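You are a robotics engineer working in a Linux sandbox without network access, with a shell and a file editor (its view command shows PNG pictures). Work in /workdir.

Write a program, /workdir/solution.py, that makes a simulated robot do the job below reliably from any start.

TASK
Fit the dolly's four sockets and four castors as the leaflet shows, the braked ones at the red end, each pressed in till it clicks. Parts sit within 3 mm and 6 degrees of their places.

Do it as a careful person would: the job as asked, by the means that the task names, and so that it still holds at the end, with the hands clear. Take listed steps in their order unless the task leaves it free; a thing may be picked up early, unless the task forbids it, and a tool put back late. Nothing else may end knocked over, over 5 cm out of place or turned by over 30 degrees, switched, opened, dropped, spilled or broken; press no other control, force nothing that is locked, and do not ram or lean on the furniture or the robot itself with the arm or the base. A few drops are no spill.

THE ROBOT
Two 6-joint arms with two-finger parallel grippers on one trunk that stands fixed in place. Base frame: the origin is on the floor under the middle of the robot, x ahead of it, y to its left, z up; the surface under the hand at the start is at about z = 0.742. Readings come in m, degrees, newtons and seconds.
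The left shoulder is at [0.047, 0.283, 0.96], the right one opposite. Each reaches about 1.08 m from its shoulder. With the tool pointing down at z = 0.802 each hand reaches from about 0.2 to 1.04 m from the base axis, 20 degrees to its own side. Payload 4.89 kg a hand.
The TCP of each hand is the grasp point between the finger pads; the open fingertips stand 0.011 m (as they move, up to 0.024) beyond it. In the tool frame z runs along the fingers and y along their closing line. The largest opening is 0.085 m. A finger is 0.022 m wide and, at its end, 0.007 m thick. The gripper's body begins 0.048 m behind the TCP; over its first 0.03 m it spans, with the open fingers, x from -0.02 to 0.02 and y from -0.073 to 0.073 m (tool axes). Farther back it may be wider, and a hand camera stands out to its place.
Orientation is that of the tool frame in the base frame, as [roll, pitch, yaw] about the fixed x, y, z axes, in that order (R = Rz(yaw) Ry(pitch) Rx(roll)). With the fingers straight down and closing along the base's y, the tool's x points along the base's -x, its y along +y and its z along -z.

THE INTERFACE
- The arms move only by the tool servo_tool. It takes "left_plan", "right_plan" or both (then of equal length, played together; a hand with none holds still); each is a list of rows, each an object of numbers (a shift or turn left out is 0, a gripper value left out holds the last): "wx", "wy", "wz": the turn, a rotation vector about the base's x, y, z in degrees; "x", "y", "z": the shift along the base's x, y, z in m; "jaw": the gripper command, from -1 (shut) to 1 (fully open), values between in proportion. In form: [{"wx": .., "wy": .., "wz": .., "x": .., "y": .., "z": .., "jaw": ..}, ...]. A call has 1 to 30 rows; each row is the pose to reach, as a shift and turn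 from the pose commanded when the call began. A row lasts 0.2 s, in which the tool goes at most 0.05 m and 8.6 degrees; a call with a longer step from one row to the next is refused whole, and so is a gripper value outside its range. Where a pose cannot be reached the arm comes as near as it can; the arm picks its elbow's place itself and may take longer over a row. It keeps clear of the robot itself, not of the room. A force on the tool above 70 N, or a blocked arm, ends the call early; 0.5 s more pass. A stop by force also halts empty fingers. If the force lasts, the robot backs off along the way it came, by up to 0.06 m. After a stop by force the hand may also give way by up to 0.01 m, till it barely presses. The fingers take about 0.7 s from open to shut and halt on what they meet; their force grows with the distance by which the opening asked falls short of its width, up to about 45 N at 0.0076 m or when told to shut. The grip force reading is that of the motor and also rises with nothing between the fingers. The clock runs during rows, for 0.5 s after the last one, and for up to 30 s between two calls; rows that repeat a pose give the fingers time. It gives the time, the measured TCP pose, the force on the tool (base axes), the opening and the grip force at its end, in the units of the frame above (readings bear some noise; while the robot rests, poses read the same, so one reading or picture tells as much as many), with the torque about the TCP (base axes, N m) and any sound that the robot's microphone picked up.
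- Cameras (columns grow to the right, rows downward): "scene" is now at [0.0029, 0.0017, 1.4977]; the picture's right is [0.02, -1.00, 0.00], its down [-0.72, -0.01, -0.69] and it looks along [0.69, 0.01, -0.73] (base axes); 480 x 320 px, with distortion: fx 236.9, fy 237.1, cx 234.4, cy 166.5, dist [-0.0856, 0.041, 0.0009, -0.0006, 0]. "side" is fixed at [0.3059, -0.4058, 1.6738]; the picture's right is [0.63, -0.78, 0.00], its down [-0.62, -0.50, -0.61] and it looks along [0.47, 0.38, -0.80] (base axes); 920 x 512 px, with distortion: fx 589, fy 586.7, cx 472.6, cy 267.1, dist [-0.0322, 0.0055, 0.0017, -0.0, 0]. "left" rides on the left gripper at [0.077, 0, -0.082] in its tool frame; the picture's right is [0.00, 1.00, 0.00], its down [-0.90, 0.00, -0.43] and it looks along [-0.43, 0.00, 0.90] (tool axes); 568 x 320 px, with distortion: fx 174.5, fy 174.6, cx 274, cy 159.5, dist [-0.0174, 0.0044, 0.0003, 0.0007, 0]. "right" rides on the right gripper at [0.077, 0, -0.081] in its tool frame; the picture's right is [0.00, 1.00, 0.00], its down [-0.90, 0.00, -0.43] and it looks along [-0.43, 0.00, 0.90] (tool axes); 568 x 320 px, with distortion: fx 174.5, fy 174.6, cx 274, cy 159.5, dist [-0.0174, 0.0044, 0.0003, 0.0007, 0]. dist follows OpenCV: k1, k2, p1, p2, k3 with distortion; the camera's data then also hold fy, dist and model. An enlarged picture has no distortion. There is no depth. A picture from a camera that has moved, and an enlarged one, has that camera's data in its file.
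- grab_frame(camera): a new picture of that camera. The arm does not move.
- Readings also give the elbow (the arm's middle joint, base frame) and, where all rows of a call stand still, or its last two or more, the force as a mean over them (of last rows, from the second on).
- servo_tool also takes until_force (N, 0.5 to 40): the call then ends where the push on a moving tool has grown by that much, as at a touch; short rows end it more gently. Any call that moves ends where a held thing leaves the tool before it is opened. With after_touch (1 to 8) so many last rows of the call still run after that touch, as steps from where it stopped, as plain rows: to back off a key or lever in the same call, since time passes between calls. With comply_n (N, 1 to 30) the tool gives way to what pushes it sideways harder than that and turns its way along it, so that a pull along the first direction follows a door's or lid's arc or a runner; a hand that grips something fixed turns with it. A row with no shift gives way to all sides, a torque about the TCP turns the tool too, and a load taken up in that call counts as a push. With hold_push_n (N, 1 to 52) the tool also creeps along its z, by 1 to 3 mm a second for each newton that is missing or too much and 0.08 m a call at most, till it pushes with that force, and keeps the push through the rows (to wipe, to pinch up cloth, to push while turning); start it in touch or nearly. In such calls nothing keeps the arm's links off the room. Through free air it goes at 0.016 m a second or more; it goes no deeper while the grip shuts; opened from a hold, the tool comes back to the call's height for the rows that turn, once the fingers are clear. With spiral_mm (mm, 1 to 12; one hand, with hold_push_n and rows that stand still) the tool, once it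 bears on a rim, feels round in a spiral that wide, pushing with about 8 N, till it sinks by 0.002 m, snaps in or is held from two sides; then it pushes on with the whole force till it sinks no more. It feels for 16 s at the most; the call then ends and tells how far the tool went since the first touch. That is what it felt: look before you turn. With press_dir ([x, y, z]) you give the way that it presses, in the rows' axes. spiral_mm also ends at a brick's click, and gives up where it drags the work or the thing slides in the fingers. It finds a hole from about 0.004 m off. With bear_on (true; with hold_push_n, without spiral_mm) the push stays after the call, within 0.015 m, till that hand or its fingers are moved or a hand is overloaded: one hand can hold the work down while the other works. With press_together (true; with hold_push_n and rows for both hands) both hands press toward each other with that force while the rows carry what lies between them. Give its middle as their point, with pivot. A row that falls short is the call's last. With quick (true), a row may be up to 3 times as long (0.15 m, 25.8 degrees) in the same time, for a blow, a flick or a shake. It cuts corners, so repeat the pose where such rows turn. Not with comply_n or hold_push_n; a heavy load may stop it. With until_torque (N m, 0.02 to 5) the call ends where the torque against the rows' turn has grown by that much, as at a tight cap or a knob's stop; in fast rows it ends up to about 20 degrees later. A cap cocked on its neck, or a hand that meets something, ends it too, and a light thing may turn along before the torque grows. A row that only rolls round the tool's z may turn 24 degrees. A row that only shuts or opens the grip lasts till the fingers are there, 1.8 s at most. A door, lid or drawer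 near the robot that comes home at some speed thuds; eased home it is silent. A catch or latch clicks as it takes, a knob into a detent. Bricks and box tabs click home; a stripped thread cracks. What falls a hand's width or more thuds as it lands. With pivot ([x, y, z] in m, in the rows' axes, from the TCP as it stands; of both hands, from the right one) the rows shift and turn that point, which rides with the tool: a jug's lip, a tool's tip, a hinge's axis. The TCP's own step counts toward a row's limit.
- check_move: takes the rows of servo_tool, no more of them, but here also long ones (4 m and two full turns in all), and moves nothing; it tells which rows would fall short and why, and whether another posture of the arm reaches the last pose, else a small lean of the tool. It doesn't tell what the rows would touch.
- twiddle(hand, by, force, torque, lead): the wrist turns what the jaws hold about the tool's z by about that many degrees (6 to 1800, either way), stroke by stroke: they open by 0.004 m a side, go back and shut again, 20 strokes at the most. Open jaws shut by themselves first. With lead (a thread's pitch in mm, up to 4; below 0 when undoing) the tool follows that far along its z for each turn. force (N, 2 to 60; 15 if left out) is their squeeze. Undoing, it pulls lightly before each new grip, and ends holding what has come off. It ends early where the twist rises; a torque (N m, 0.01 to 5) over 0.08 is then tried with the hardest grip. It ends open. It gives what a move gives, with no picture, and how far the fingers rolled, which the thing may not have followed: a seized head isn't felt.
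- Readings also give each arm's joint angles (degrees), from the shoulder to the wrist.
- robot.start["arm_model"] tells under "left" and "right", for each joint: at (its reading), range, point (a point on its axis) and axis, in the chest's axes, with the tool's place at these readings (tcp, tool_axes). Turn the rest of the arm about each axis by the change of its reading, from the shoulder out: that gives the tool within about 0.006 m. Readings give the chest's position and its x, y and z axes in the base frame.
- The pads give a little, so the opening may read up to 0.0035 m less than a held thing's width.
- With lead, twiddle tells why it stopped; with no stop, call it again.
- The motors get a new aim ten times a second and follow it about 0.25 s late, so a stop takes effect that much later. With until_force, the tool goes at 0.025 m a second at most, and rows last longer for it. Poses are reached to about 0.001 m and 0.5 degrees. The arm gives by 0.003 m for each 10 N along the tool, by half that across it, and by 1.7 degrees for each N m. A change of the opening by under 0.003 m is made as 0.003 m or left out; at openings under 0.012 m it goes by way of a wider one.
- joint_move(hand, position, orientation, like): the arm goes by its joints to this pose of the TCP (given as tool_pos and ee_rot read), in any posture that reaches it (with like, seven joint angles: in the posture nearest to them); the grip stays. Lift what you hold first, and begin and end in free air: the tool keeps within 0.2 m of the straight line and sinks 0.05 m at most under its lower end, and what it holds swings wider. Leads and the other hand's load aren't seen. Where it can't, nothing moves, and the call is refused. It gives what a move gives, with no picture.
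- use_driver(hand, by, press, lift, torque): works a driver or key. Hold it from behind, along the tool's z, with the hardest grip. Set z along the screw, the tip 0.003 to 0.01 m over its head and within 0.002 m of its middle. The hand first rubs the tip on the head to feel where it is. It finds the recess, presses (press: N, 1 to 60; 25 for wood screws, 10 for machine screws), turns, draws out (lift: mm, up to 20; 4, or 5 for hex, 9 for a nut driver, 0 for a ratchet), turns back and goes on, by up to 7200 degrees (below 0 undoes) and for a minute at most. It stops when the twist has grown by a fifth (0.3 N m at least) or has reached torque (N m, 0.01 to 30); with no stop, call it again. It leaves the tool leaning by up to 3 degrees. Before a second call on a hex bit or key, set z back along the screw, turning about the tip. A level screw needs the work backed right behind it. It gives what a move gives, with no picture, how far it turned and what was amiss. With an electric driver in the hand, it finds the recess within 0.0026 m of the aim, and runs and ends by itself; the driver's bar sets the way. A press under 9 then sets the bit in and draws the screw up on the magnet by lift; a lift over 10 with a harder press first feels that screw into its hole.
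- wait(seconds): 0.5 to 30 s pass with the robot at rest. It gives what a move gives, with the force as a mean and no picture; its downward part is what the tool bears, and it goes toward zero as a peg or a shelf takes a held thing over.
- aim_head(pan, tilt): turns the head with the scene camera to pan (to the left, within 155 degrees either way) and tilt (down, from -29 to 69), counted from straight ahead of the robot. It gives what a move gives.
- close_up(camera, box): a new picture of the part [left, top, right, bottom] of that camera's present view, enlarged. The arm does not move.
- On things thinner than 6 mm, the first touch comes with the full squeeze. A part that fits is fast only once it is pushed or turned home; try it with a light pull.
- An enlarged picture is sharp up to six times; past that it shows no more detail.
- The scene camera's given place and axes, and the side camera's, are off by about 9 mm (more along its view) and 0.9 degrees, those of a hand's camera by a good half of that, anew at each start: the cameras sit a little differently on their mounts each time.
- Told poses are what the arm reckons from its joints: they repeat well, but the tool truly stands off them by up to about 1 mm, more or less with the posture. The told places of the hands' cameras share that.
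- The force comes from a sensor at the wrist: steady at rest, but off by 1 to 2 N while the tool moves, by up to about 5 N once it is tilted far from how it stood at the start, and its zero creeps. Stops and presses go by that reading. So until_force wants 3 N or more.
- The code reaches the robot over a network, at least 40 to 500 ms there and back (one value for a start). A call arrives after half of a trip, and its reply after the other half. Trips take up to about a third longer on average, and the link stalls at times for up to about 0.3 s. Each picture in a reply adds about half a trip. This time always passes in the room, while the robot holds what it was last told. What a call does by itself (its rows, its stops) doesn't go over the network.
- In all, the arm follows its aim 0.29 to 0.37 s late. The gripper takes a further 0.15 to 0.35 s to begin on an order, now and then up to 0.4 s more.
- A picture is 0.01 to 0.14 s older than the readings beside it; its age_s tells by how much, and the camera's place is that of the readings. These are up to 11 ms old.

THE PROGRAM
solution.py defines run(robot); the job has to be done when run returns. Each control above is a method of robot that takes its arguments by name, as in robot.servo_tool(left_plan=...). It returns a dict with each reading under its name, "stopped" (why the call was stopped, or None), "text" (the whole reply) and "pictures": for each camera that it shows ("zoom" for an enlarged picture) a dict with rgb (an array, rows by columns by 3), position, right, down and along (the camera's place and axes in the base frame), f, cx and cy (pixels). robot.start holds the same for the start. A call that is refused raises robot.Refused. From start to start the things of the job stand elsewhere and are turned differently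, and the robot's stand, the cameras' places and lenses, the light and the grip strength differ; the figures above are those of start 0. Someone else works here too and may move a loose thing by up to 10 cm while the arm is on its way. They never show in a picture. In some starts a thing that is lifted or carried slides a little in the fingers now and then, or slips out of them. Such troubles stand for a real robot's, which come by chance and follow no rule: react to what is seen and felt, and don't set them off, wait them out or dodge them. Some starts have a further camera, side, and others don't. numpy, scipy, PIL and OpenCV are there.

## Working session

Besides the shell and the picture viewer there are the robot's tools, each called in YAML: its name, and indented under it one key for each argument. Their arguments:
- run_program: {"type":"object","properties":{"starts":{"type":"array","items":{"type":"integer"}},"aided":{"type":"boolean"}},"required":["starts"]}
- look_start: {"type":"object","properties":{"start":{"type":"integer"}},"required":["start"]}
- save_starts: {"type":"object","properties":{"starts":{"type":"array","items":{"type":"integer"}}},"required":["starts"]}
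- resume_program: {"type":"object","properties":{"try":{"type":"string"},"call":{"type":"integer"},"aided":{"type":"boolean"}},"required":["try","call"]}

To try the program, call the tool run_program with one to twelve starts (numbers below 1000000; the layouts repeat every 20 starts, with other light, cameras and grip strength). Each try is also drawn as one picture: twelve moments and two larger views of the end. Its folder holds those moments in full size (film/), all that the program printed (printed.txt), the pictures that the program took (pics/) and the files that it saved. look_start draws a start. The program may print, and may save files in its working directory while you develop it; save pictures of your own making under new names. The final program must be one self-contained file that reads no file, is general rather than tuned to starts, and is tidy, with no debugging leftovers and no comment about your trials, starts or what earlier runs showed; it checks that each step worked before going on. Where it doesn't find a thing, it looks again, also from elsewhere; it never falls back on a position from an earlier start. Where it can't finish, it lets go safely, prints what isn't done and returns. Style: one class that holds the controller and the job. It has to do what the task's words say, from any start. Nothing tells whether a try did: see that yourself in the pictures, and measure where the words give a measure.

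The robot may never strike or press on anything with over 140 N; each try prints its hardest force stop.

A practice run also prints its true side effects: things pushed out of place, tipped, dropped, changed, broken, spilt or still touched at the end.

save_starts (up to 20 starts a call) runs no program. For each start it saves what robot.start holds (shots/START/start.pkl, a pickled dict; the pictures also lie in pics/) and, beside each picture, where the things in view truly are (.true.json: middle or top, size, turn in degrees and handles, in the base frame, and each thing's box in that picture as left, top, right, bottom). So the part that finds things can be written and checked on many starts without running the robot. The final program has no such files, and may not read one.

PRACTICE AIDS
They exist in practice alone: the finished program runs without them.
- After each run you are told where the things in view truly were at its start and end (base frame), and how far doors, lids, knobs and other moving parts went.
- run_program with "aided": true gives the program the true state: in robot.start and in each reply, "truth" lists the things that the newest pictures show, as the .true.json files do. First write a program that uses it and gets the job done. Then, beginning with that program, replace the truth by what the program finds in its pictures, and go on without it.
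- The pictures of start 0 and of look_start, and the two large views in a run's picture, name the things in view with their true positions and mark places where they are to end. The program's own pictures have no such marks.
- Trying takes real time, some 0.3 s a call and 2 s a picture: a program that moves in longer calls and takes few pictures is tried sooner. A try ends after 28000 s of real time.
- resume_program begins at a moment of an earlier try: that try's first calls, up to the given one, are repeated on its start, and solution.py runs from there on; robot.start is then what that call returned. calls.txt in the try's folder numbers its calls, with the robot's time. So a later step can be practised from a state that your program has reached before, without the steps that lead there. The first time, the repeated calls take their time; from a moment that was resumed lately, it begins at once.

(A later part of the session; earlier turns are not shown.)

```bash
cd /workdir; cat dev/p00_head.py dev/p10_geom.py dev/p15_models.py dev/p20_fit.py
```

```text
"""Fits the dolly's four sockets and four castors as its leaflet shows."""
import re
from contextlib import suppress

import cv2
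import numpy as np
from scipy import ndimage
from scipy.spatial.transform import Rotation


class DollyJob:
    """The controller and the job. Lengths are in metres and angles in degrees unless a name says otherwise."""

    SIDE = {"left": 1, "right": -1}
    UP = np.array([0.0, 0.0, 1.0])
    DOWN = np.diag([-1.0, 1.0, -1.0])
    OPEN = 0.085
    LIMITS = np.array([[-90, -45, 14, -60, 34, -170], [57, 107, 158, 227, 146, 170]])
    MOUNT_SPREAD = np.array([0.004, 0.004, 0.006, 0.012, 0.012, 0.012])
    ARM_ERROR = 4e-4
    SIZE_ERROR = 0.01
    NEAR = 0.05

    TABLE = 0.742
    AREA = np.array([[0.3, -0.8], [1.3, 0.8]])
    CELL = 0.002
    RADII = np.array([0.0035, 0.008, 0.015, 0.022, 0.042, 0.062])
    PAINTS = ("black", "grey", "steel", "red", "wood", "paper", "green")
    HUES = np.array([[(0, -0.03), (0.03, 0.05)], [(0.17, 0.1), (0.62, -0.5)], [(0.1, 0.32), (0.26, 0.26)], [(1, 0.15), (3, 0.15)]])
    WOOD_OVER_TABLE = np.array([0.62, 0.36, 0.35])

    PARTS = {"socket": 4, "braked": 2, "plain": 2}
    HOLES = np.array([(x, y, 0.042) for x in (-0.125, 0.125) for y in (-0.085, 0.085)])
    HOMES = {"socket": (0, 1, 2, 3), "braked": (0, 1), "plain": (2, 3)}
    SHANK = {"socket": 0.024, "braked": 0.018, "plain": 0.018}
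    LET_GO = {"socket": 0.011, "braked": 0.003, "plain": 0.003}
    PROBES = sorted(((0.0014 * step + 0.0007 * (row % 2), 0.0012 * row, 0) for row in range(-2, 3) for step in range(-4, 5)),
                    key=lambda probe: np.hypot(probe[0], 2 * probe[1]))
    GAP = 0.004
    TALLEST = 0.09
    FLANGE = 0.008
    AXLE = np.array([0.017, 0, 0.0397])
    WHEEL = 0.025
    FITS = ((0.005, 0.011, 0), (0.0025, 0.008, 1), (0.001, 0.0045, 2.5), (0, 0.0025, 5))
    REGRASP = 4
    SETBACKS = 7

    def __init__(self, robot):
        self.robot = robot
        self.reading = robot.start
        self.random = np.random.default_rng(0)
        self.lens = robot.start["pictures"]
        self.seat = {hand: np.linalg.inv(self.tool(hand)) @ self.told_pose(self.lens[hand]) for hand in self.SIDE}
        self.mount = {hand: np.eye(4) for hand in self.SIDE}
        self.calibrated = set()
        self.shapes = {"socket": self.socket_shape(), "braked": self.castor_shape(True), "plain": self.castor_shape(False),
                       "board": self.board_shape(), "rack": self.rack_shape(), "pegs": self.pegs_shape(),
                       "leaflet": self.leaflet_shape(), "red end": self.shape(self.board_shape()["solids"][1:2], 1)}
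        self.grasps = {kind: self.grasp_table(kind) for kind in self.PARTS}
        self.things = []
        self.surveys = 0
        self.surveyed = False
        self.worktop = None
        self.board = None
        self.fitted = {}
        self.held = None
        self.clicked = False
        self.blocked = False

    # ------------------------------------------------------------------ geometry

    @staticmethod
    def turn(vector):
        """Rotation matrices of rotation vectors (radians)."""
        vector = np.asarray(vector, float)
        return Rotation.from_rotvec(vector.reshape(-1, 3)).as_matrix().reshape(vector.shape + (3,))

    @classmethod
    def about(cls, axis, degrees):
        """Rotation matrices about the axis with that number."""
        return cls.turn(np.radians(degrees)[..., None] * np.eye(3)[axis])

    @staticmethod
    def pose(rot=np.eye(3), pos=(0, 0, 0)):
        rot, pos = np.asarray(rot, float), np.asarray(pos, float)
        out = np.zeros(np.broadcast_shapes(rot.shape[:-2], pos.shape[:-1]) + (4, 4))
        out[..., :3, :3], out[..., :3, 3], out[..., 3, 3] = rot, pos, 1
        return out

    @staticmethod
    def carry(pose, points):
        """Points (n, 3) of a frame, seen from outside it; poses may be stacked."""
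        return np.asarray(points) @ np.swapaxes(pose[..., :3, :3], -1, -2) + pose[..., None, :3, 3]

    @staticmethod
    def unit(vectors):
        return vectors / np.maximum(np.linalg.norm(vectors, axis=-1, keepdims=True), 1e-12)

    @staticmethod
    def angle(a, b):
        """Degrees between unit vectors."""
        return np.degrees(np.arccos(np.clip(np.sum(a * b, -1), -1, 1)))

    @classmethod
    def frame(cls, y, z):
        """The rotation with that z axis whose y axis is nearest to the given one."""
        x = cls.unit(np.cross(y, z))
        return np.stack([x, np.cross(z, x), z], -1)

    @classmethod
    def raised(cls, poses, height):
        return cls.pose(pos=np.multiply.outer(height, cls.UP)) @ poses

    @classmethod
    def backed(cls, poses, distance):
        """Tool poses drawn back along the fingers."""
        return poses @ cls.pose(pos=-np.multiply.outer(distance, cls.UP))

    @staticmethod
    def apart(a, b):
        """The distance and the angle between two poses."""
        return np.linalg.norm((a - b)[:3, 3]), np.degrees(Rotation.from_matrix(a[:3, :3] @ b[:3, :3].T).magnitude())

    # ------------------------------------------------------------------ shapes, drawn in millimetres

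    @classmethod
    def loft(cls, paint, rings, flat=False):
        """A convex solid through rings of corners. Of a flat one, a mere mark, only the last ring shows."""
        rings = np.asarray(rings, float) / 1000
        onward = np.roll(rings, -1, 1)
        middle = rings.mean((0, 1))
        caps = np.cross(rings[[0, -1], 1] - rings[[0, -1], 0], rings[[0, -1], 2] - rings[[0, -1], 1])
        sides = np.cross(onward[1:] - rings[:-1], rings[1:] - onward[:-1])
        faces = cls.unit(np.concatenate([caps[:1, None] + 0 * rings[:1], sides, caps[1:, None] + 0 * rings[:1]]))
        anchors = np.concatenate([rings[:1], rings])
        faces *= np.sign(np.sum(faces * (anchors - middle), -1, keepdims=True))
        planes = np.concatenate([faces, -np.sum(faces * anchors, -1, keepdims=True)], -1)
        edges = np.stack([rings, onward, faces[:-1], faces[1:]], 2)
        if not flat:
            sides = faces[1:-1]
            edges = np.concatenate([edges, np.stack([rings[:-1], rings[1:], sides, np.roll(sides, 1, 1)], 2)])
        return {"paint": paint, "flat": flat, "corners": rings.reshape(-1, 3),
                "planes": np.concatenate([planes[[0, -1], 0], planes[1:-1].reshape(-1, 4)]),
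                "edges": (edges[-1] if flat else edges).reshape(-1, 4, 3)}

    @classmethod
    def lathe(cls, paint, profile, at=(0, 0, 0), axis=2, sides=24, flat=False):
        """A round solid from (radius, height) pairs."""
        phi = 2 * np.pi * np.arange(sides) / sides
        rings = [np.stack([r * np.cos(phi), r * np.sin(phi), h + 0 * phi], 1) for r, h in profile]
        return cls.loft(paint, np.roll(rings, axis + 1, -1) + at, flat)

    @classmethod
    def prism(cls, paint, outline, y0, y1):
        """An outline in x and z, drawn out along y."""
        return cls.loft(paint, [[(x, y, z) for x, z in outline] for y in (y0, y1)])

    @classmethod
    def block(cls, paint, xs, ys, zs):
        return cls.prism(paint, [(xs[0], zs[0]), (xs[1], zs[0]), (xs[1], zs[1]), (xs[0], zs[1])], *ys)

    @classmethod
    def shape(cls, solids, spacing):
        """Solids joined into a rigid thing, with points strewn along its edges."""
        a, b, face1, face2 = np.concatenate([s["edges"] for s in solids]).transpose(1, 0, 2)
        length = np.linalg.norm(b - a, axis=1)
        count = np.ceil(length / spacing + 0.0137).astype(int)
        edge = np.repeat(np.arange(len(a)), count)
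        share = (np.arange(len(edge)) - np.repeat(np.cumsum(count) - count, count) + 0.5) / count[edge]
        corners = np.concatenate([s["corners"] for s in solids])
        solids = [s for s in solids if not s["flat"]]
        planes = [s["planes"] for s in solids]
        return {"solids": solids, "corners": corners, "middle": (corners.min(0) + corners.max(0)) / 2,
                "planes": np.concatenate(planes).astype(np.float32), "starts": np.cumsum([0] + [len(p) for p in planes[:-1]]),
                "points": a[edge] + share[:, None] * (b - a)[edge], "along": cls.unit(b - a)[edge],
                "faces": np.stack([face1, face2])[:, edge], "length": (length / count)[edge],
                "crease": cls.angle(face1, face2)[edge] > 25}

    @staticmethod
    def pierce(shape, a, b, margin=0.0):
        """For segments from a to b: the share at which each enters each solid, 2 where it misses."""
        normals, offsets = shape["planes"][:, :3].T, shape["planes"][:, 3] + np.float32(margin)
        first = np.asarray(a, np.float32) @ normals + offsets
        rise = np.asarray(b, np.float32) @ normals + offsets - first
        rise[np.abs(rise) < 1e-9] = 1e-9
        share = -first / rise
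        enter = np.maximum.reduceat(np.where(rise < 0, share, 0), shape["starts"], 1).clip(0)
        leave = np.minimum.reduceat(np.where(rise > 0, share, 1), shape["starts"], 1).clip(None, 1)
        return np.where(enter < leave, enter, 2)

    @staticmethod
    def distance(shape, points):
        """How far points lie outside a shape; near its edges rather too little."""
        levels = np.asarray(points, np.float32) @ shape["planes"][:, :3].T + shape["planes"][:, 3]
        return np.maximum.reduceat(levels, shape["starts"], -1).min(-1)

    @classmethod
    def socket_shape(cls):
        """A socket; z runs along its bore, from under the flange upward."""
        return cls.shape([cls.lathe("black", [(13.3, 0), (14, 0.7), (14, 7.3), (13.3, 8)], sides=32),
                          cls.lathe("black", [(8.1, -24), (8.9, -23.2), (8.9, 0)], sides=32),
                          cls.lathe("black", [(6.6, 1), (6.6, 8.01)], flat=True),
                          cls.lathe("black", [(5.6, -1), (5.6, -24.01)], flat=True)], 0.0015)

    @classmethod
    def castor_shape(cls, braked):
        """A castor; z runs along its stem, from the stem's shoulder to the wheel, which trails along x."""
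        axle = (17, 0, 39.7)
        fork = [(-16, 10.1), (18, 10.1), (24.7, 35.2), (24, 44.3), (17, 48.3), (9.1, 44.3)]
        solids = [cls.lathe("red" if braked else "grey", [(23.1, -10), (25.05, -7), (25.05, 7), (23.1, 10)], axle, 1, 32),
                  cls.lathe("steel", [(4, -17), (5, -16), (5, 0)], sides=16),
                  cls.lathe("steel", [(16, 0), (16, 6.2)]),
                  cls.block("steel", (-16, 18), (-14, 14), (8.4, 10.1)),
                  cls.lathe("black", [(16.5, -10.3), (16.5, 10.3)], axle, 1, 16)]
        for side in (-1, 1):
            solids += [cls.prism("steel", fork, 12.4 * side, 14 * side),
                       cls.lathe("steel", [(4, 0), (4, 15.6 * side)], axle, 1, 12, flat=True)]
        if braked:
            solids += [cls.block("steel", (18, 40.5), (-10, 10), (8.3, 10.2)),
                       cls.block("red", (40.5, 55.4), (-11.6, 11.6), (7.2, 13))]
        return cls.shape(solids, 0.002)

    @classmethod
    def board_shape(cls):
        """The board; x points away from its red end."""
        solids = [cls.block("wood", (-159.5, 170), (-125, 125), (0, 14)), cls.block("red", (-170, -159.5), (-125, 125), (0, 14))]
        for x, y, top in cls.HOLES * 1000:
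            solids += [cls.block("wood", (x - 30, x + 30), (y - 30, y + 30), (14, top)),
                       cls.lathe("black", [(9.1, 20), (9.1, top + 0.01)], (x, y, 0), sides=48, flat=True)]
            solids += [cls.lathe("grey", [(3.8, 40), (3.8, top + 1.5)], (x + by, y + by, 0), sides=12, flat=True) for by in (-21, 21)]
        return cls.shape(solids, 0.006)

    @classmethod
    def rack_shape(cls):
        """The castors' holder."""
        return cls.shape([cls.block("wood", (-85, 85), (-95, 95), (0, 24))]
                         + [cls.lathe("black", [(5.4, 5), (5.4, 24.01)], (x, y, 0), flat=True)
                            for x in (-45, 45) for y in (-52, 52)], 0.006)

    @classmethod
    def pegs_shape(cls):
        """The sockets' holder."""
        return cls.shape([cls.block("wood", (-65, 65), (-65, 65), (0, 15))]
                         + [cls.lathe("wood", [(4.3, 15), (4.3, 28)], (x, y, 0), sides=12)
                            for x in (-34, 34) for y in (-34, 34)], 0.005)

    @classmethod
    def leaflet_shape(cls):
        """The leaflet, which stands like a tent."""
        return cls.shape([cls.prism("paper", [(-96.5, 0), (96.5, 0), (0, 265)], -210, 210)], 0.01)

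    @staticmethod
    def fingertips(width):
        """How far the fingertips stand beyond the TCP at an opening."""
        return np.sqrt(0.0567 ** 2 - (width / 2 - 0.0055) ** 2) - 0.032

    @classmethod
    def hand_shape(cls, width):
        """The fingers and the palm in the tool frame."""
        gap, tip = 500 * width, 1000 * cls.fingertips(width)
        solids = [cls.block("black", (-20, 20), (-42, 42), (-120, -48))]
        for side in (-1, 1):
            back = [(gap + 6, tip - 5), (gap + 11, tip - 7), (gap + 17, tip - 38), (gap + 3, tip - 38)]
            knuckle = [(gap + 1, tip - 38), (gap + 20, tip - 36), (gap + 36, tip - 46), (76, -80), (10, -80)]
            solids += [cls.block("black", (-11, 11), (side * gap, side * (gap + 6.7)), (tip - 37.5, tip))]
            solids += [cls.loft("black", [[(x, side * y, z) for y, z in outline] for x in (-half, half)])
                       for outline, half in ((back, 8), (knuckle, 15))]
        return cls.shape(solids, 0.002)

    @classmethod
    def hand_balls(cls, width):
        """Balls that fill the hand, as centres in the tool frame and radii."""
        gap, tip = 500 * width, 1000 * cls.fingertips(width)
        finger = [(x, gap + 3.5, tip - back, 3.5) for x in (-7.7, 0, 7.7) for back in (3.2, 9, 16, 25)]
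        finger += [(0, gap + 9, tip - 18, 8), (0, gap + 9, tip - 29, 8), (0, gap + 15, tip - 47, 15),
                   (0, gap / 2 + 35, tip / 2 - 55, 15), (0, 40, -66, 15), (0, 14, -64, 15)]
        body = [(0, 0, -92, 42), (0, 0, -135, 42), (0, 0, -180, 42), (50, 0, -105, 22), (80, 0, -92, 22), (-42, 0, -135, 22)]
        balls = np.array(finger + [(x, -y, z, r) for x, y, z, r in finger] + body) / 1000
        return balls[:, :3], balls[:, 3]

    # ------------------------------------------------------------------ fitting shapes to edges in pictures

    def camera_pose(self, view):
        return view["told"] @ self.mount[view["camera"]]

    def project(self, view, points):
        """Pixels and depths of points in the base frame."""
        camera = self.camera_pose(view)
        local = (points - camera[:3, 3]) @ camera[:3, :3]
        depth = np.maximum(local[..., 2:], 1e-3)
        return local[..., :2] / depth * view["f"] + view["centre"], depth[..., 0]

    def open_edges(self, shape, eye):
        """The edge points of a shape that show from an eye in its own frame, their directions and their weights."""
        sights = self.unit(eye - shape["points"])
        facing = np.sum(shape["faces"] * sights, -1)
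        rim = (facing[0] > 0) != (facing[1] > 0)
        weight = shape["length"] * np.linalg.norm(np.cross(shape["along"], sights), axis=1) * np.where(rim, 1, 0.4)
        shown = rim | (shape["crease"] & (facing.min(0) > 0.1))
        shown[shown] = self.pierce(shape, shape["points"][shown], [eye], 2e-4).min(1) > 1
        return shape["points"][shown], shape["along"][shown], weight[shown]

    def outline(self, shape, pose, view, screens):
        """The edge points of a shape that a picture must show: places, pixels, normals in the picture, depths, weights."""
        eye = self.camera_pose(view)[:3, 3]
        points, along, weight = self.open_edges(shape, (eye - pose[:3, 3]) @ pose[:3, :3])
        points = self.carry(pose, points)
        pixels, depth = self.project(view, points)
        keep = np.all((pixels > 4) & (pixels < view["size"] - 5), 1) & (depth > self.NEAR)
        for other, at in view["screens"] + list(screens):
            if keep.any():
                inverse = np.linalg.inv(at)
                keep[keep] = self.pierce(other, self.carry(inverse, points[keep]), self.carry(inverse, [eye]), 2e-4).min(1) > 1
        step = self.project(view, points + 1e-4 * along @ pose[:3, :3].T)[0] - pixels
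        return [values[keep] for values in (points, pixels, self.unit(step) @ [[0, 1], [-1, 0]], depth, weight)]

    @staticmethod
    def nearest_edges(view, pixels, normals, reach):
        """Offset along each normal to the likeliest edge within reach (pixels), and how clear that edge is."""
        span = int(reach) + 3
        steps = np.arange(-span, span + 1, dtype=np.float32)
        lines = pixels[:, None] + steps[:, None] * normals[:, None]
        aside = 1.5 * normals[:, None] @ [[0, 1], [-1, 0]]
        profile = sum(cv2.remap(view["image"], (lines + side * aside).astype(np.float32), None, cv2.INTER_LINEAR,
                                borderMode=cv2.BORDER_REPLICATE) for side in (-1, 0, 1)) / 3
        slope = np.linalg.norm(profile[:, 2:] - profile[:, :-2], axis=2)
        before, here, after = slope[:, :-2], slope[:, 1:-1], slope[:, 2:]
        contrast = here / (profile[:, 2:-2].mean(2) + 40)
        clear = contrast ** 2 / (contrast ** 2 + 0.12 ** 2) * ((here >= before) & (here > after))
        best = np.argmax(clear * contrast ** 0.25 * np.exp(-(steps[2:-2] / reach) ** 2), 1)
        before, here, after, clear = (a[np.arange(len(best)), best] for a in (before, here, after, clear))
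        return steps[2:-2][best] + np.clip(0.5 * (before - after) / np.minimum(before - 2 * here + after, -1e-6), -1, 1), clear

    @staticmethod
    def edge_field(view, blur):
        """How clearly an edge runs by each pixel, as a vector at twice the angle of its normal."""
        image = view["image"]
        gx, gy = (cv2.Sobel(image, cv2.CV_32F, *order) / (4 * image.mean(2, keepdims=True) + 160) for order in ((1, 0), (0, 1)))
        xx, yy, xy = (gx * gx).sum(2), (gy * gy).sum(2), (gx * gy).sum(2)
        return cv2.GaussianBlur(np.dstack([xx - yy, 2 * xy]) / (xx + yy + 0.2 ** 2)[..., None], (0, 0), blur)

    def best_shift(self, view, pixels, normals, weight, reach):
        """The shift within reach (pixels) that lays an outline best on like-directed edges."""
        step = max(reach / 12, 1.0)
        field = self.edge_field(view, 0.7 * step)
        grid = np.arange(-reach, reach + 1e-6, step)
        shifts = np.stack(np.meshgrid(grid, grid), -1).reshape(-1, 2)
        seen = cv2.remap(field, (shifts[:, None] + pixels).astype(np.float32), None, cv2.INTER_LINEAR)
        wanted = np.c_[normals[:, 0] ** 2 - normals[:, 1] ** 2, 2 * normals[:, 0] * normals[:, 1]] * weight[:, None]
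        return shifts[np.argmax(np.einsum("spk,pk->s", seen, wanted))]

    def fit(self, shape, pose, views, spread, reaches=(4, 3, 2, 1.2, 0.8, 0.6), screens=(), axes=np.eye(3), search=0,
            calibrate=False):
        """Pulls a shape onto the edges in the views. Gives its pose and the share of its outline that is borne out.

        spread is how far it may shift (m) and turn (degrees) along the axes; reaches (mm) is how far edges are
        sought in each round. Each view may shift a little as the arm errs; with calibrate the camera's seat is
        found as well."""
        views = [dict(view) for view in views]
        prior = np.concatenate([spread[:3], np.radians(spread[3:]), self.MOUNT_SPREAD * (1 if calibrate else 1e-4),
                                np.full(3 * len(views), self.ARM_ERROR if len(views) > 1 else 1e-6), [self.SIZE_ERROR]]) ** -2.0
        total = np.zeros(len(prior))
        borne = 0
        for done, reach in enumerate(reaches):
            middle = self.carry(pose, [shape["middle"]])[0]
            rows, misses, sigmas, weights, expected = [], [], [], [], 1e-9
            for number, view in enumerate(views):
                points, pixels, normals, depth, weight = self.outline(shape, pose, view, screens)
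                if len(points) < 5:
                    continue
                camera = self.camera_pose(view)
                pitch = depth / view["f"]
                shift = np.zeros(2)
                if search and done < 2:
                    shift = self.best_shift(view, pixels, normals, weight, search / 1000 / pitch.mean() / (1 + done))
                offset, clear = self.nearest_edges(view, pixels + shift, normals, max(reach / 1000 / pitch.mean(), 2))
                offset = offset + normals @ shift
                own = np.c_[normals, -np.sum(normals * (pixels - view["centre"]), 1) / view["f"]]
                push = own @ camera[:3, :3].T
                row = np.zeros((len(points), len(prior)))
                row[:, :3], row[:, 3:6] = push @ axes, np.cross(points - middle, push) @ axes
                row[:, 6:9], row[:, 9:12] = -own, -np.cross((points - camera[:3, 3]) @ camera[:3, :3], own)
                row[:, 12 + 3 * number:15 + 3 * number] = -push
                row[:, -1] = np.sum(push * (points - points.mean(0)), 1)
                rows.append(row)
                misses.append(offset * pitch)
                sigmas.append(np.hypot(0.6 * pitch, 2e-4))
                weights.append(weight * clear)
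                expected += weight.sum()
            if not rows:
                return pose, 0.0
            rows, misses, sigmas, weights = map(np.concatenate, (rows, misses, sigmas, weights))
            step = np.zeros(len(prior))
            for tight in ((4, 1, 0.5, 0.3) if search and done < 2 else (0.5, 0.3, 0.2, 0.2)):
                scale = np.maximum(sigmas, tight * reach / 1000)
                trust = weights / 0.004 / (scale ** 2 + (misses - rows @ step) ** 2)
                step = np.linalg.solve(rows.T @ (rows * trust[:, None]) + np.diag(prior),
                                       rows.T @ (trust * misses) - prior * total)
            total[:-1] += step[:-1]
            borne = np.sum(weights * np.exp(-((misses - rows @ step) / (2 * sigmas)) ** 2)) / expected
            spin = self.turn(axes @ step[3:6])
            pose = self.pose(spin, middle + axes @ step[:3] - spin @ middle) @ pose
            for number, view in enumerate(views):
                view["told"] = self.pose(pos=step[12 + 3 * number:15 + 3 * number]) @ view["told"]
            if calibrate:
                name = views[0]["camera"]
                self.mount[name] = self.mount[name] @ self.pose(self.turn(step[9:12]), step[6:9])
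        return pose, borne

    def view_of(self, camera, picture):
        """A picture made ready for fitting."""
        rgb = np.asarray(picture["rgb"], np.float32)
        return {"camera": camera, "told": self.told_pose(picture),
                "f": picture["f"], "centre": np.array([picture["cx"], picture["cy"]]),
                "size": np.array(rgb.shape[1::-1]), "image": cv2.GaussianBlur(rgb, (0, 0), 0.7), "screens": []}
```

```bash
cd /workdir; cat dev/p25_search.py dev/p30_arm.py
```

```text
    # ------------------------------------------------------------------ finding shapes by their colours

    def silhouette(self, view, placed, rim=0):
        """The pixels that some shapes, each with its pose, cover, and a rim of so many pixels."""
        mask = np.zeros(view["size"][::-1], np.uint8)
        for shape, pose in placed:
            for solid in shape["solids"]:
                local = self.carry(np.linalg.solve(self.camera_pose(view), pose), solid["corners"])
                ahead, behind = local[local[:, 2] > self.NEAR], local[local[:, 2] <= self.NEAR, None]
                cuts = ahead + (behind - ahead) * (self.NEAR - ahead[:, 2:]) / (behind - ahead)[..., 2:]
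                local = np.concatenate([ahead, cuts.reshape(-1, 3)])
                if len(local):
                    pixels = local[:, :2] / local[:, 2:] * view["f"] + view["centre"]
                    cv2.fillConvexPoly(mask, cv2.convexHull(np.rint(pixels).astype(np.int32)), 1)
        return cv2.dilate(mask, np.ones((2 * rim + 1, 2 * rim + 1), np.uint8)) > 0

    def placed(self, things):
        return [(self.shapes[thing["kind"]], thing["pose"]) for thing in things]

    def odds(self, view, explained):
        """How much each pixel speaks for each paint, judged against the table's colour there; then the edge field."""
        image = cv2.GaussianBlur(view["image"], (0, 0), 0.8)
        colour = np.log(image + 5)
        seen = self.silhouette(view, [(self.worktop, np.eye(4))]) & ~self.silhouette(view, view["screens"], 6)
        bare = seen & ~self.silhouette(view, self.placed(self.things)) & (image[..., 1] > 30)
        if bare.mean() > 0.04:
            green = colour[bare] @ [-1, 1.5, -0.5]
            colour -= np.median(colour[bare][green >= np.percentile(green, 90) - 0.1], 0)
        else:
            colour -= np.median(colour, (0, 1)) - self.WOOD_OVER_TABLE
        hue, shade = colour[..., ::2] - colour[..., 1:2], colour.mean(2)
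        blur = 0.04 + 2 / (image.mean(2) + 5)
        shares = []
        for first, last in self.HUES:
            along = np.clip((hue - first) @ (last - first) / np.sum((last - first) ** 2), 0, 1)
            shares.append((1 + np.sum((hue - first - along[..., None] * (last - first)) ** 2, 2) / blur ** 2) ** -3)
        shares[2] *= 0.5 + (np.exp(-shade) / 1.7) ** 3
        table, wood, neutral, red = shares / np.sum(shares, 0)
        glare = np.clip((image.max(2) - 230) / 20, 0, 1) * neutral
        stripe = self.silhouette(view, self.placed(self.stripe()), 3) * red
        wood, neutral, red = wood + stripe, neutral - glare, red - stripe
        light = 1 / (1 + np.exp(-(shade - 0.05) / 0.1))
        odds = np.dstack([neutral * (1 - 1.5 * light) - table - wood - red - glare,
                          neutral - table - wood - 0.5 * red - 0.3 * glare,
                          neutral - 0.7 * table - 0.3 * wood + 0.2 * glare,
                          1.5 * red - table - wood - 0.5 * neutral - glare,
                          wood + 0.5 * glare - table, neutral + glare + 0.3 * wood - table, table, self.edge_field(view, 2.5)])
        seen[0, 0] = False
        return odds.astype(np.float32) * (seen & ~self.silhouette(view, self.placed(explained), 3))[..., None]

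    def printed(self):
        """The known things that bear the colours of parts."""
        return [thing for thing in self.things if thing["kind"] in self.PARTS or thing["kind"] == "leaflet"]

    def stripe(self):
        return [{"kind": "red end", "pose": thing["pose"]} for thing in self.things if thing["kind"] == "board"]

    def stencil(self, shape, sight, count):
        """What shows of a shape from one side: points spread over it, their paints, its area; edge points, their directions."""
        across = self.unit(np.cross(sight, np.eye(3)[np.argmin(np.abs(sight))]))
        axes = np.array([across, np.cross(sight, across)])
        extent = shape["corners"] @ axes.T
        low, size = extent.min(0), np.ptp(extent, axis=0)
        grid = (low + size * (np.arange(3 * count)[:, None] * [0.7548777, 0.5698403] % 1)) @ axes
        shares = self.pierce(shape, grid + 0.5 * sight, grid - 0.5 * sight)
        hit = np.flatnonzero(shares.min(1) < 1)
        area, hit = size.prod() * len(hit) / len(grid), np.resize(hit, count)
        paints = np.array([self.PAINTS.index(solid["paint"]) for solid in shape["solids"]])
        edges, along, weight = self.open_edges(shape, 2 * sight)
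        picks = np.searchsorted(np.cumsum(weight) / weight.sum(), np.arange(count) * 0.618034 % 1)
        points = grid[hit] + (0.5 - shares[hit].min(1, keepdims=True)) * sight
        return np.float32(points), paints[shares[hit].argmin(1)], area, np.float32(edges[picks]), np.float32(along[picks])

    def stencils(self, shape):
        """Stencils of a shape for sides all round."""
        if "stencils" not in shape:
            rise = np.linspace(-0.995, 0.995, 200)
            sights = self.about(2, 137.508 * np.arange(200)) @ [1, 0, 0] * np.sqrt(1 - rise ** 2)[:, None] + rise[:, None] * self.UP
            shape["stencils"] = (sights, *map(np.array, zip(*(self.stencil(shape, sight, 128) for sight in sights))))
        return shape["stencils"]

    def support(self, shape, poses, views, odds, count=128):
        """For each pose, the area (m2, over all views) for which colours and edges speak, less that against it."""
        sights, points, paints, areas, edges, along = self.stencils(shape)
        total = 0
        for view, odd in zip(views, odds):
            local = np.float32(np.linalg.inv(self.camera_pose(view)) @ poses)
            middle = local[:, :3, :3] @ shape["middle"] + local[:, :3, 3]
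            side = np.argmax(np.einsum("nij,ni->nj", local[:, :3, :3], -middle) @ sights.T, 1)
            seen = self.carry(local, np.concatenate([points[side, :count], edges[side, :count]], 1))
            seen = seen[..., :2] / np.maximum(seen[..., 2:], 1e-3)
            pixels = (seen * np.float32(view["f"]) + np.float32(view["centre"] + 0.5)).clip(0, view["size"] - 1).astype(int)
            columns, rows = np.moveaxis(pixels * np.all(pixels % (view["size"] - 1), -1, keepdims=True), -1, 0)
            colour = odd[rows[:, :count], columns[:, :count], paints[side, :count]]
            field = odd[rows[:, count:], columns[:, count:], -2:]
            run = along[side, :count] @ np.swapaxes(local[:, :3, :3], 1, 2)
            x, y = np.moveaxis(run[..., :2] - seen[:, count:] * run[..., 2:], -1, 0)
            edge = (field[..., 0] * (y * y - x * x) - field[..., 1] * 2 * x * y) / (x * x + y * y + 1e-6)
            total = total + areas[side] * np.mean(colour + 2 * edge, 1)
        return total

    def climb(self, shape, poses, views, odds, shift, spin):
        """The few best supported poses that are reached from the given ones by ever smaller random steps."""
        scores = self.support(shape, poses, views, odds, 48)
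        for keep, size in zip((300, 300, 200, 150, 100, 70, 50, 40, 30, 20), np.geomspace(1, 0.12, 10)):
            poses = poses[np.argsort(-scores)[:keep]]
            steps = self.random.normal(size=(2, len(poses), 12, 3)) * size * (np.arange(12) > 0)[:, None]
            middle = self.carry(poses, [shape["middle"]])
            rots = self.turn(steps[0] * np.radians(spin)) @ poses[:, None, :3, :3]
            tried = self.pose(rots, middle + steps[1] * np.array(shift) - rots @ shape["middle"])
            scores = self.support(shape, tried.reshape(-1, 4, 4), views, odds, 48 if keep > 150 else 128).reshape(-1, 12)
            poses, scores = tried[np.arange(len(tried)), scores.argmax(1)], scores.max(1)
        return poses[np.argsort(-scores)], np.sort(scores)[::-1]

    def find_furniture(self, kind, views):
        """A large thing that stands flat on the table, sought where nothing known is; None if it doesn't show."""
        shape, odds = self.shapes[kind], [self.odds(view, self.things) for view in views]
        places = self.random.uniform([0.45, -0.6, self.TABLE], [1.25, 0.6, self.TABLE], (6000, 3))
        yaws = self.random.uniform(-1, 1, len(places)) * (50 if kind == "leaflet" else 180)
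        best = self.climb(shape, self.pose(self.about(2, yaws), places), views, odds, [0.025, 0.025, 0], [0, 0, 12])[0][0]
        starts = [best @ self.pose(self.about(2, yaw), [x, 0, 0]) for yaw in (0, -6, 6) for x in (0, -0.012, 0.012)]
        pose, edges = max((self.fit(shape, start, views, [0.01, 0.01, 1e-5, 0.01, 0.01, 4], (12, 8, 6, 4, 3), self.placed(self.things))
                           for start in starts[:9 if kind == "leaflet" else 1]), key=lambda result: result[1])
        if kind == "board":
            ways = pose @ self.pose(self.about(2, np.array([0, 180])))
            pose = ways[np.argmax(self.support(self.shapes["red end"], ways, views, odds))]
        return {"kind": kind, "pose": pose} if edges > 0.25 else None

    def sample(self, view, picture, points):
        """A picture's values at points, zero outside it, and which points it shows."""
        pixels = self.project(view, points)[0] + 0.5
        shown = np.all((pixels > 0) & (pixels < view["size"]), -1)
        pixels = pixels.clip(0, view["size"] - 1).astype(int)
        return shown * picture[pixels[..., 1], pixels[..., 0]], shown

    def slab(self, outline):
        """The table's top as a shape, from its outline."""
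        return self.shape([self.loft("green", [1000 * np.c_[outline, np.full(len(outline), self.TABLE - dz)] for dz in (0.001, 0)])], 1)

    def find_worktop(self, views):
        """The table's top, as the hull of its colour in the views."""
        self.worktop = self.slab(cv2.boxPoints((self.AREA.mean(0), self.AREA[1] - self.AREA[0], 0)))
        grid = np.moveaxis(np.mgrid[self.AREA[0, 0]:self.AREA[1, 0]:0.005, self.AREA[0, 1]:self.AREA[1, 1]:0.005, self.TABLE:1], 0, -1)[:, :, 0]
        green = np.max([self.sample(view, self.odds(view, [])[..., self.PAINTS.index("green")], grid)[0] for view in views], 0)
        patches = ndimage.label(ndimage.binary_opening(green > 0.7, iterations=3))[0]
        largest = patches == 1 + np.argmax(np.bincount(patches.ravel(), minlength=2)[1:])
        if largest.mean() > 0.1:
            self.worktop = self.slab(cv2.approxPolyDP(cv2.convexHull(np.float32(grid[largest, :2])), 0.006, True)[:, 0])

    def on_worktop(self, places):
        """How far places lie inside the table's edge."""
        sides = self.worktop["planes"][2:]
        return -(places[..., :2] @ sides[:, :2].T + sides[:, 3]).max(-1)

    def spots(self, views, low, high, step):
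        """Places between two corners where the views agree on the colours of a part not yet known, the best first."""
        grid = np.moveaxis(np.mgrid[low[0]:high[0]:step, low[1]:high[1]:step, 0.014:0.08:0.009], 0, -1) + self.TABLE * self.UP
        total, count = 0, 0.4
        for view in views:
            pitch = np.linalg.norm(self.camera_pose(view)[:3, 3] - grid.mean((0, 1, 2))) / view["f"]
            likeness = cv2.GaussianBlur(self.odds(view, self.printed())[..., [1, 3]].max(2).clip(0, 1), (0, 0), 0.007 / pitch)
            likeness, shown = self.sample(view, np.sqrt(np.maximum(likeness - 0.05, 0)), grid)
            total, count = total + likeness, count + shown
        likeness = total / count * (self.on_worktop(grid[:, :, :1]) > 0.012)
        peaks = (likeness == ndimage.maximum_filter(likeness, int(0.04 / step))) & (likeness > 0.3)
        return grid[peaks][np.argsort(-likeness[peaks])]

    def find_part(self, point, views):
        """The likeliest part near a point; None if no shape is borne out there."""
        odds = [self.odds(view, self.printed()) for view in views]
        guesses = []
        for kind in self.PARTS:
            shape = self.shapes[kind]
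            size = np.ptp(shape["corners"], axis=0).max()
            rots = Rotation.random(6000, self.random).as_matrix()
            places = point + self.random.normal(size=(len(rots), 3)) * (0.002 + size / 6) - rots @ shape["middle"]
            poses, scores = self.climb(shape, self.pose(rots, places), views, odds, size / 14, 14)
            axes = poses[:, :3, 2:3] if kind == "socket" else poses[:, :3, :3]
            alike = np.einsum("aij,bij->abj", axes, axes).min(2) > np.cos(np.radians(20))
            guesses += [(scores[n], kind, poses[n]) for n in np.flatnonzero(~np.tril(alike, -1).any(1))[:3]]
        least = 0.7 * max(guess[0] for guess in guesses)
        found = [self.judge(kind, pose, views, odds, 4) for score, kind, pose in guesses if score >= least]
        for turns in (np.arange(0, 360, 12), np.array([0, -3, 3, -6, 6])) if found else ():
            _, _, kind, pose = max(found, key=lambda entry: entry[0])
            starts = self.variations(kind, pose, turns)
            order = np.argsort(-self.support(self.shapes[kind], starts, views, odds))
            found += [self.judge(kind, start, views, odds, 2.5) for start in starts[order[:8]]]
        merit, edges, kind, pose = max(found, key=lambda entry: entry[0], default=(0, 0, None, None))
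        return {"kind": kind, "pose": pose} if merit > 2.6e-4 * len(views) and edges > 0.45 else None

    def variations(self, kind, pose, turns):
        """Poses in which a socket is tipped, or a castor's fork is swung round its wheel, by those angles."""
        rots = self.about(1, turns)
        if kind == "socket":
            pose = self.pose(self.frame(np.cross(self.UP + [1e-3, 0, 0], pose[:3, 2]), pose[:3, 2]), pose[:3, 3])
        elif np.ptp(turns) > 180:
            rots = np.concatenate([rots, rots @ self.about(2, 180)])
        pivot = self.shapes[kind]["middle"] if kind == "socket" else self.AXLE
        return pose @ self.pose(rots, pivot - rots @ pivot)

    def judge(self, kind, pose, views, odds, reach):
        """Fits a part from a first guess. Gives its merit, the share of its edges that show, its kind and its pose."""
        shape = self.shapes[kind]
        pose, edges = self.fit(shape, pose, views, [reach / 800] * 3 + [3 * reach] * 3, np.geomspace(reach, 0.6, 6),
                               self.placed(self.things))
        return edges * self.support(shape, pose[None], views, odds)[0], edges, kind, pose

    # ------------------------------------------------------------------ the arms

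    def call(self, control, **arguments):
        reply = getattr(self.robot, control)(**arguments)
        if "left_tool_pos" in reply:
            self.reading = reply
        self.clicked |= bool(re.search(r"heard:.*(snap|click)", reply["text"]))
        return reply

    def tool(self, hand):
        rot = Rotation.from_euler("xyz", self.reading[hand + "_ee_rot"], degrees=True).as_matrix()
        return self.pose(rot, self.reading[hand + "_tool_pos"])

    def width(self, hand):
        return self.reading[hand + "_grip_width"]

    def force(self, hand):
        return np.array(self.reading[hand + "_contact_force"])

    def arm_root(self, hand):
        return np.array([0.06, 0.42 * self.SIDE[hand], 0.96])

    def joints(self, hand, poses):
        """Joint angles for tool poses, with the elbow up; not a number where a pose is out of reach."""
        side, x, z = self.SIDE[hand], poses[..., :3, 0], poses[..., :3, 2]
        wrist = poses[..., :3, 3] - 0.242 * z - self.arm_root(hand)
        with np.errstate(invalid="ignore"):
            heading = np.arctan2(wrist[..., 1], wrist[..., 0]) + side * np.arcsin(0.134 / np.hypot(wrist[..., 0], wrist[..., 1]))
            ahead = np.stack([np.cos(heading), np.sin(heading), 0 * heading], -1)
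            across = np.cross(self.UP, ahead)
            link = self.unit(np.cross(z, across))
            out, rise = np.sum((wrist - 0.1 * link) * ahead, -1), (wrist - 0.1 * link)[..., 2]
            elbow = np.arccos((out ** 2 + rise ** 2 - 0.425 ** 2 - 0.392 ** 2) / (2 * 0.425 * 0.392))
            shoulder = np.arctan2(out, rise) - np.arctan2(0.392 * np.sin(elbow), 0.425 + 0.392 * np.cos(elbow))
            angles = np.degrees(np.stack([
                -side * heading, shoulder, elbow, shoulder + elbow - np.arctan2(-link[..., 2], np.sum(link * ahead, -1)),
                np.arccos(np.clip(side * np.sum(z * across, -1), -1, 1)),
                side * np.arctan2(-np.sum(x * np.cross(link, z), -1), -np.sum(x * link, -1))], -1))
        return angles

    def reachable(self, hand, poses, margin=0):
        """Whether the arm gets to tool poses, clear of the trunk and of the other arm's shoulder."""
        angles = self.joints(hand, poses)
        ahead = poses[..., 0, 3] - 0.242 * poses[..., 0, 2] > 0.24 + margin / 300
        return ahead & np.all((angles > self.LIMITS[0] + margin) & (angles < self.LIMITS[1] - margin), -1)

    def arm_frames(self, hand, angles):
        """For joint angles: the tool's poses, the elbow's places and the frames at the forearm's end."""
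        side = self.SIDE[hand]
        base, shoulder, elbow, pitch, lean, roll = np.moveaxis(angles, -1, 0)
        plane = self.about(2, -side * base)
        bend = self.arm_root(hand) + plane @ self.about(1, shoulder) @ [0, 0, 0.425]
        end = bend + plane @ self.about(1, shoulder + elbow) @ [0, 0, 0.392]
        wrist = plane @ self.about(1, shoulder + elbow - pitch)
        rot = wrist @ self.about(0, side * (90 - lean)) @ self.about(2, side * roll) @ self.DOWN
        return self.pose(rot, end + wrist @ [0.1, -0.134 * side, 0] + 0.242 * rot[..., 2]), bend, self.pose(wrist, end)

    def line(self, start, end, step=0.04):
        """Poses along the straight way between two poses."""
        spin = Rotation.from_matrix(end[:3, :3] @ start[:3, :3].T).as_rotvec()
        shift = end[:3, 3] - start[:3, 3]
        count = int(np.ceil(max(np.linalg.norm(shift) / step, np.degrees(np.linalg.norm(spin)) / 7.5, 1)))
        share = np.arange(1, count + 1)[:, None] / count
        return self.pose(self.turn(share * spin) @ start[:3, :3], start[:3, 3] + share * shift)

    def swing(self, hand, start, end):
        """Poses along the way on which all joints turn evenly, a row apart."""
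        first, last = self.joints(hand, np.array([start, end]))
        poses = self.arm_frames(hand, first + np.linspace(0, 1, 241)[:, None] * (last - first))[0]
        spins = Rotation.from_matrix(poses[1:, :3, :3] @ poses[:-1, :3, :3].transpose(0, 2, 1)).magnitude()
        rows = np.cumsum(np.maximum(np.linalg.norm(np.diff(poses[:, :3, 3], axis=0), axis=1) / 0.04, np.degrees(spins) / 7))
        marks = np.linspace(0, rows[-1], int(rows[-1]) + 2)[1:-1]
        return np.concatenate([poses[1 + np.searchsorted(rows, marks)], [end]])

    def follow(self, hand, poses, opening=None, **options):
        """Leads the tool through poses. Gives the reason why it was stopped, if it was."""
        start = self.tool(hand)
        poses = np.concatenate([poses, poses[-1:]])
        for batch in np.array_split(poses, np.ceil(len(poses) / 23)):
            spins = Rotation.from_matrix(batch[:, :3, :3] @ start[:3, :3].T).as_rotvec(degrees=True)
            rows = [dict(zip(("x", "y", "z", "wx", "wy", "wz"), map(float, row)))
                    for row in np.c_[batch[:, :3, 3] - start[:3, 3], spins]]
            if opening is not None:
                rows[0]["jaw"] = self.jaw(opening)
            stopped = self.call("servo_tool", **{hand + "_plan": rows}, **options)["stopped"]
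            if stopped:
                return stopped
            if self.apart(self.tool(hand), batch[-1])[0] > 0.01:
                self.blocked = not self.blocked
                raise RuntimeError(f"the {hand} hand fell short of its aim")
            start = batch[-1]
        return None

    def jaw(self, opening):
        return float(np.clip(2 * opening / self.OPEN - 1, -1, 1))

    def grip(self, hand, opening):
        self.call("servo_tool", **{hand + "_plan": [{"jaw": self.jaw(opening)}]})

    # ------------------------------------------------------------------ taking pictures

    def told_pose(self, picture):
        axes = np.array([picture["right"], picture["down"], picture["along"]], float).T
        return self.pose(Rotation.from_matrix(axes).as_matrix(), picture["position"])

    def close_up(self, hand, point, radius):
        """An enlarged view from a hand's camera of the ball round a point."""
        lens = self.lens[hand]
        local = np.linalg.solve(self.tool(hand) @ self.seat[hand] @ self.mount[hand], [*point, 1])[:3]
        size = np.array(lens["rgb"].shape[1::-1])
        share = lens["f"] * radius * np.linalg.norm(local) / local[2] ** 2 / size[1]
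        half = size * np.clip(share, 1 / 12, 1 / 2)
        middle = np.clip(np.array([lens["cx"], lens["cy"]]) + lens["f"] * local[:2] / local[2], half, size - half)
        box = [float(side) for side in (*(middle - half), *(middle + half))]
        view = self.view_of(hand, self.call("close_up", camera=hand, box=box)["pictures"]["zoom"])
        view["screens"] = [(self.hand_shape(self.width(hand)), self.tool(hand))]
        return view

    def vantage(self, hand, point, rot, distance, below=0.0):
        """Tool poses from which a point lies so far from the camera and so many degrees below its axis."""
        camera = self.seat[hand] @ self.mount[hand]
        sight = camera[:3, 3] + distance * camera[:3, :3] @ self.about(0, -below) @ self.UP
        return self.pose(rot, point - rot @ sight)
```

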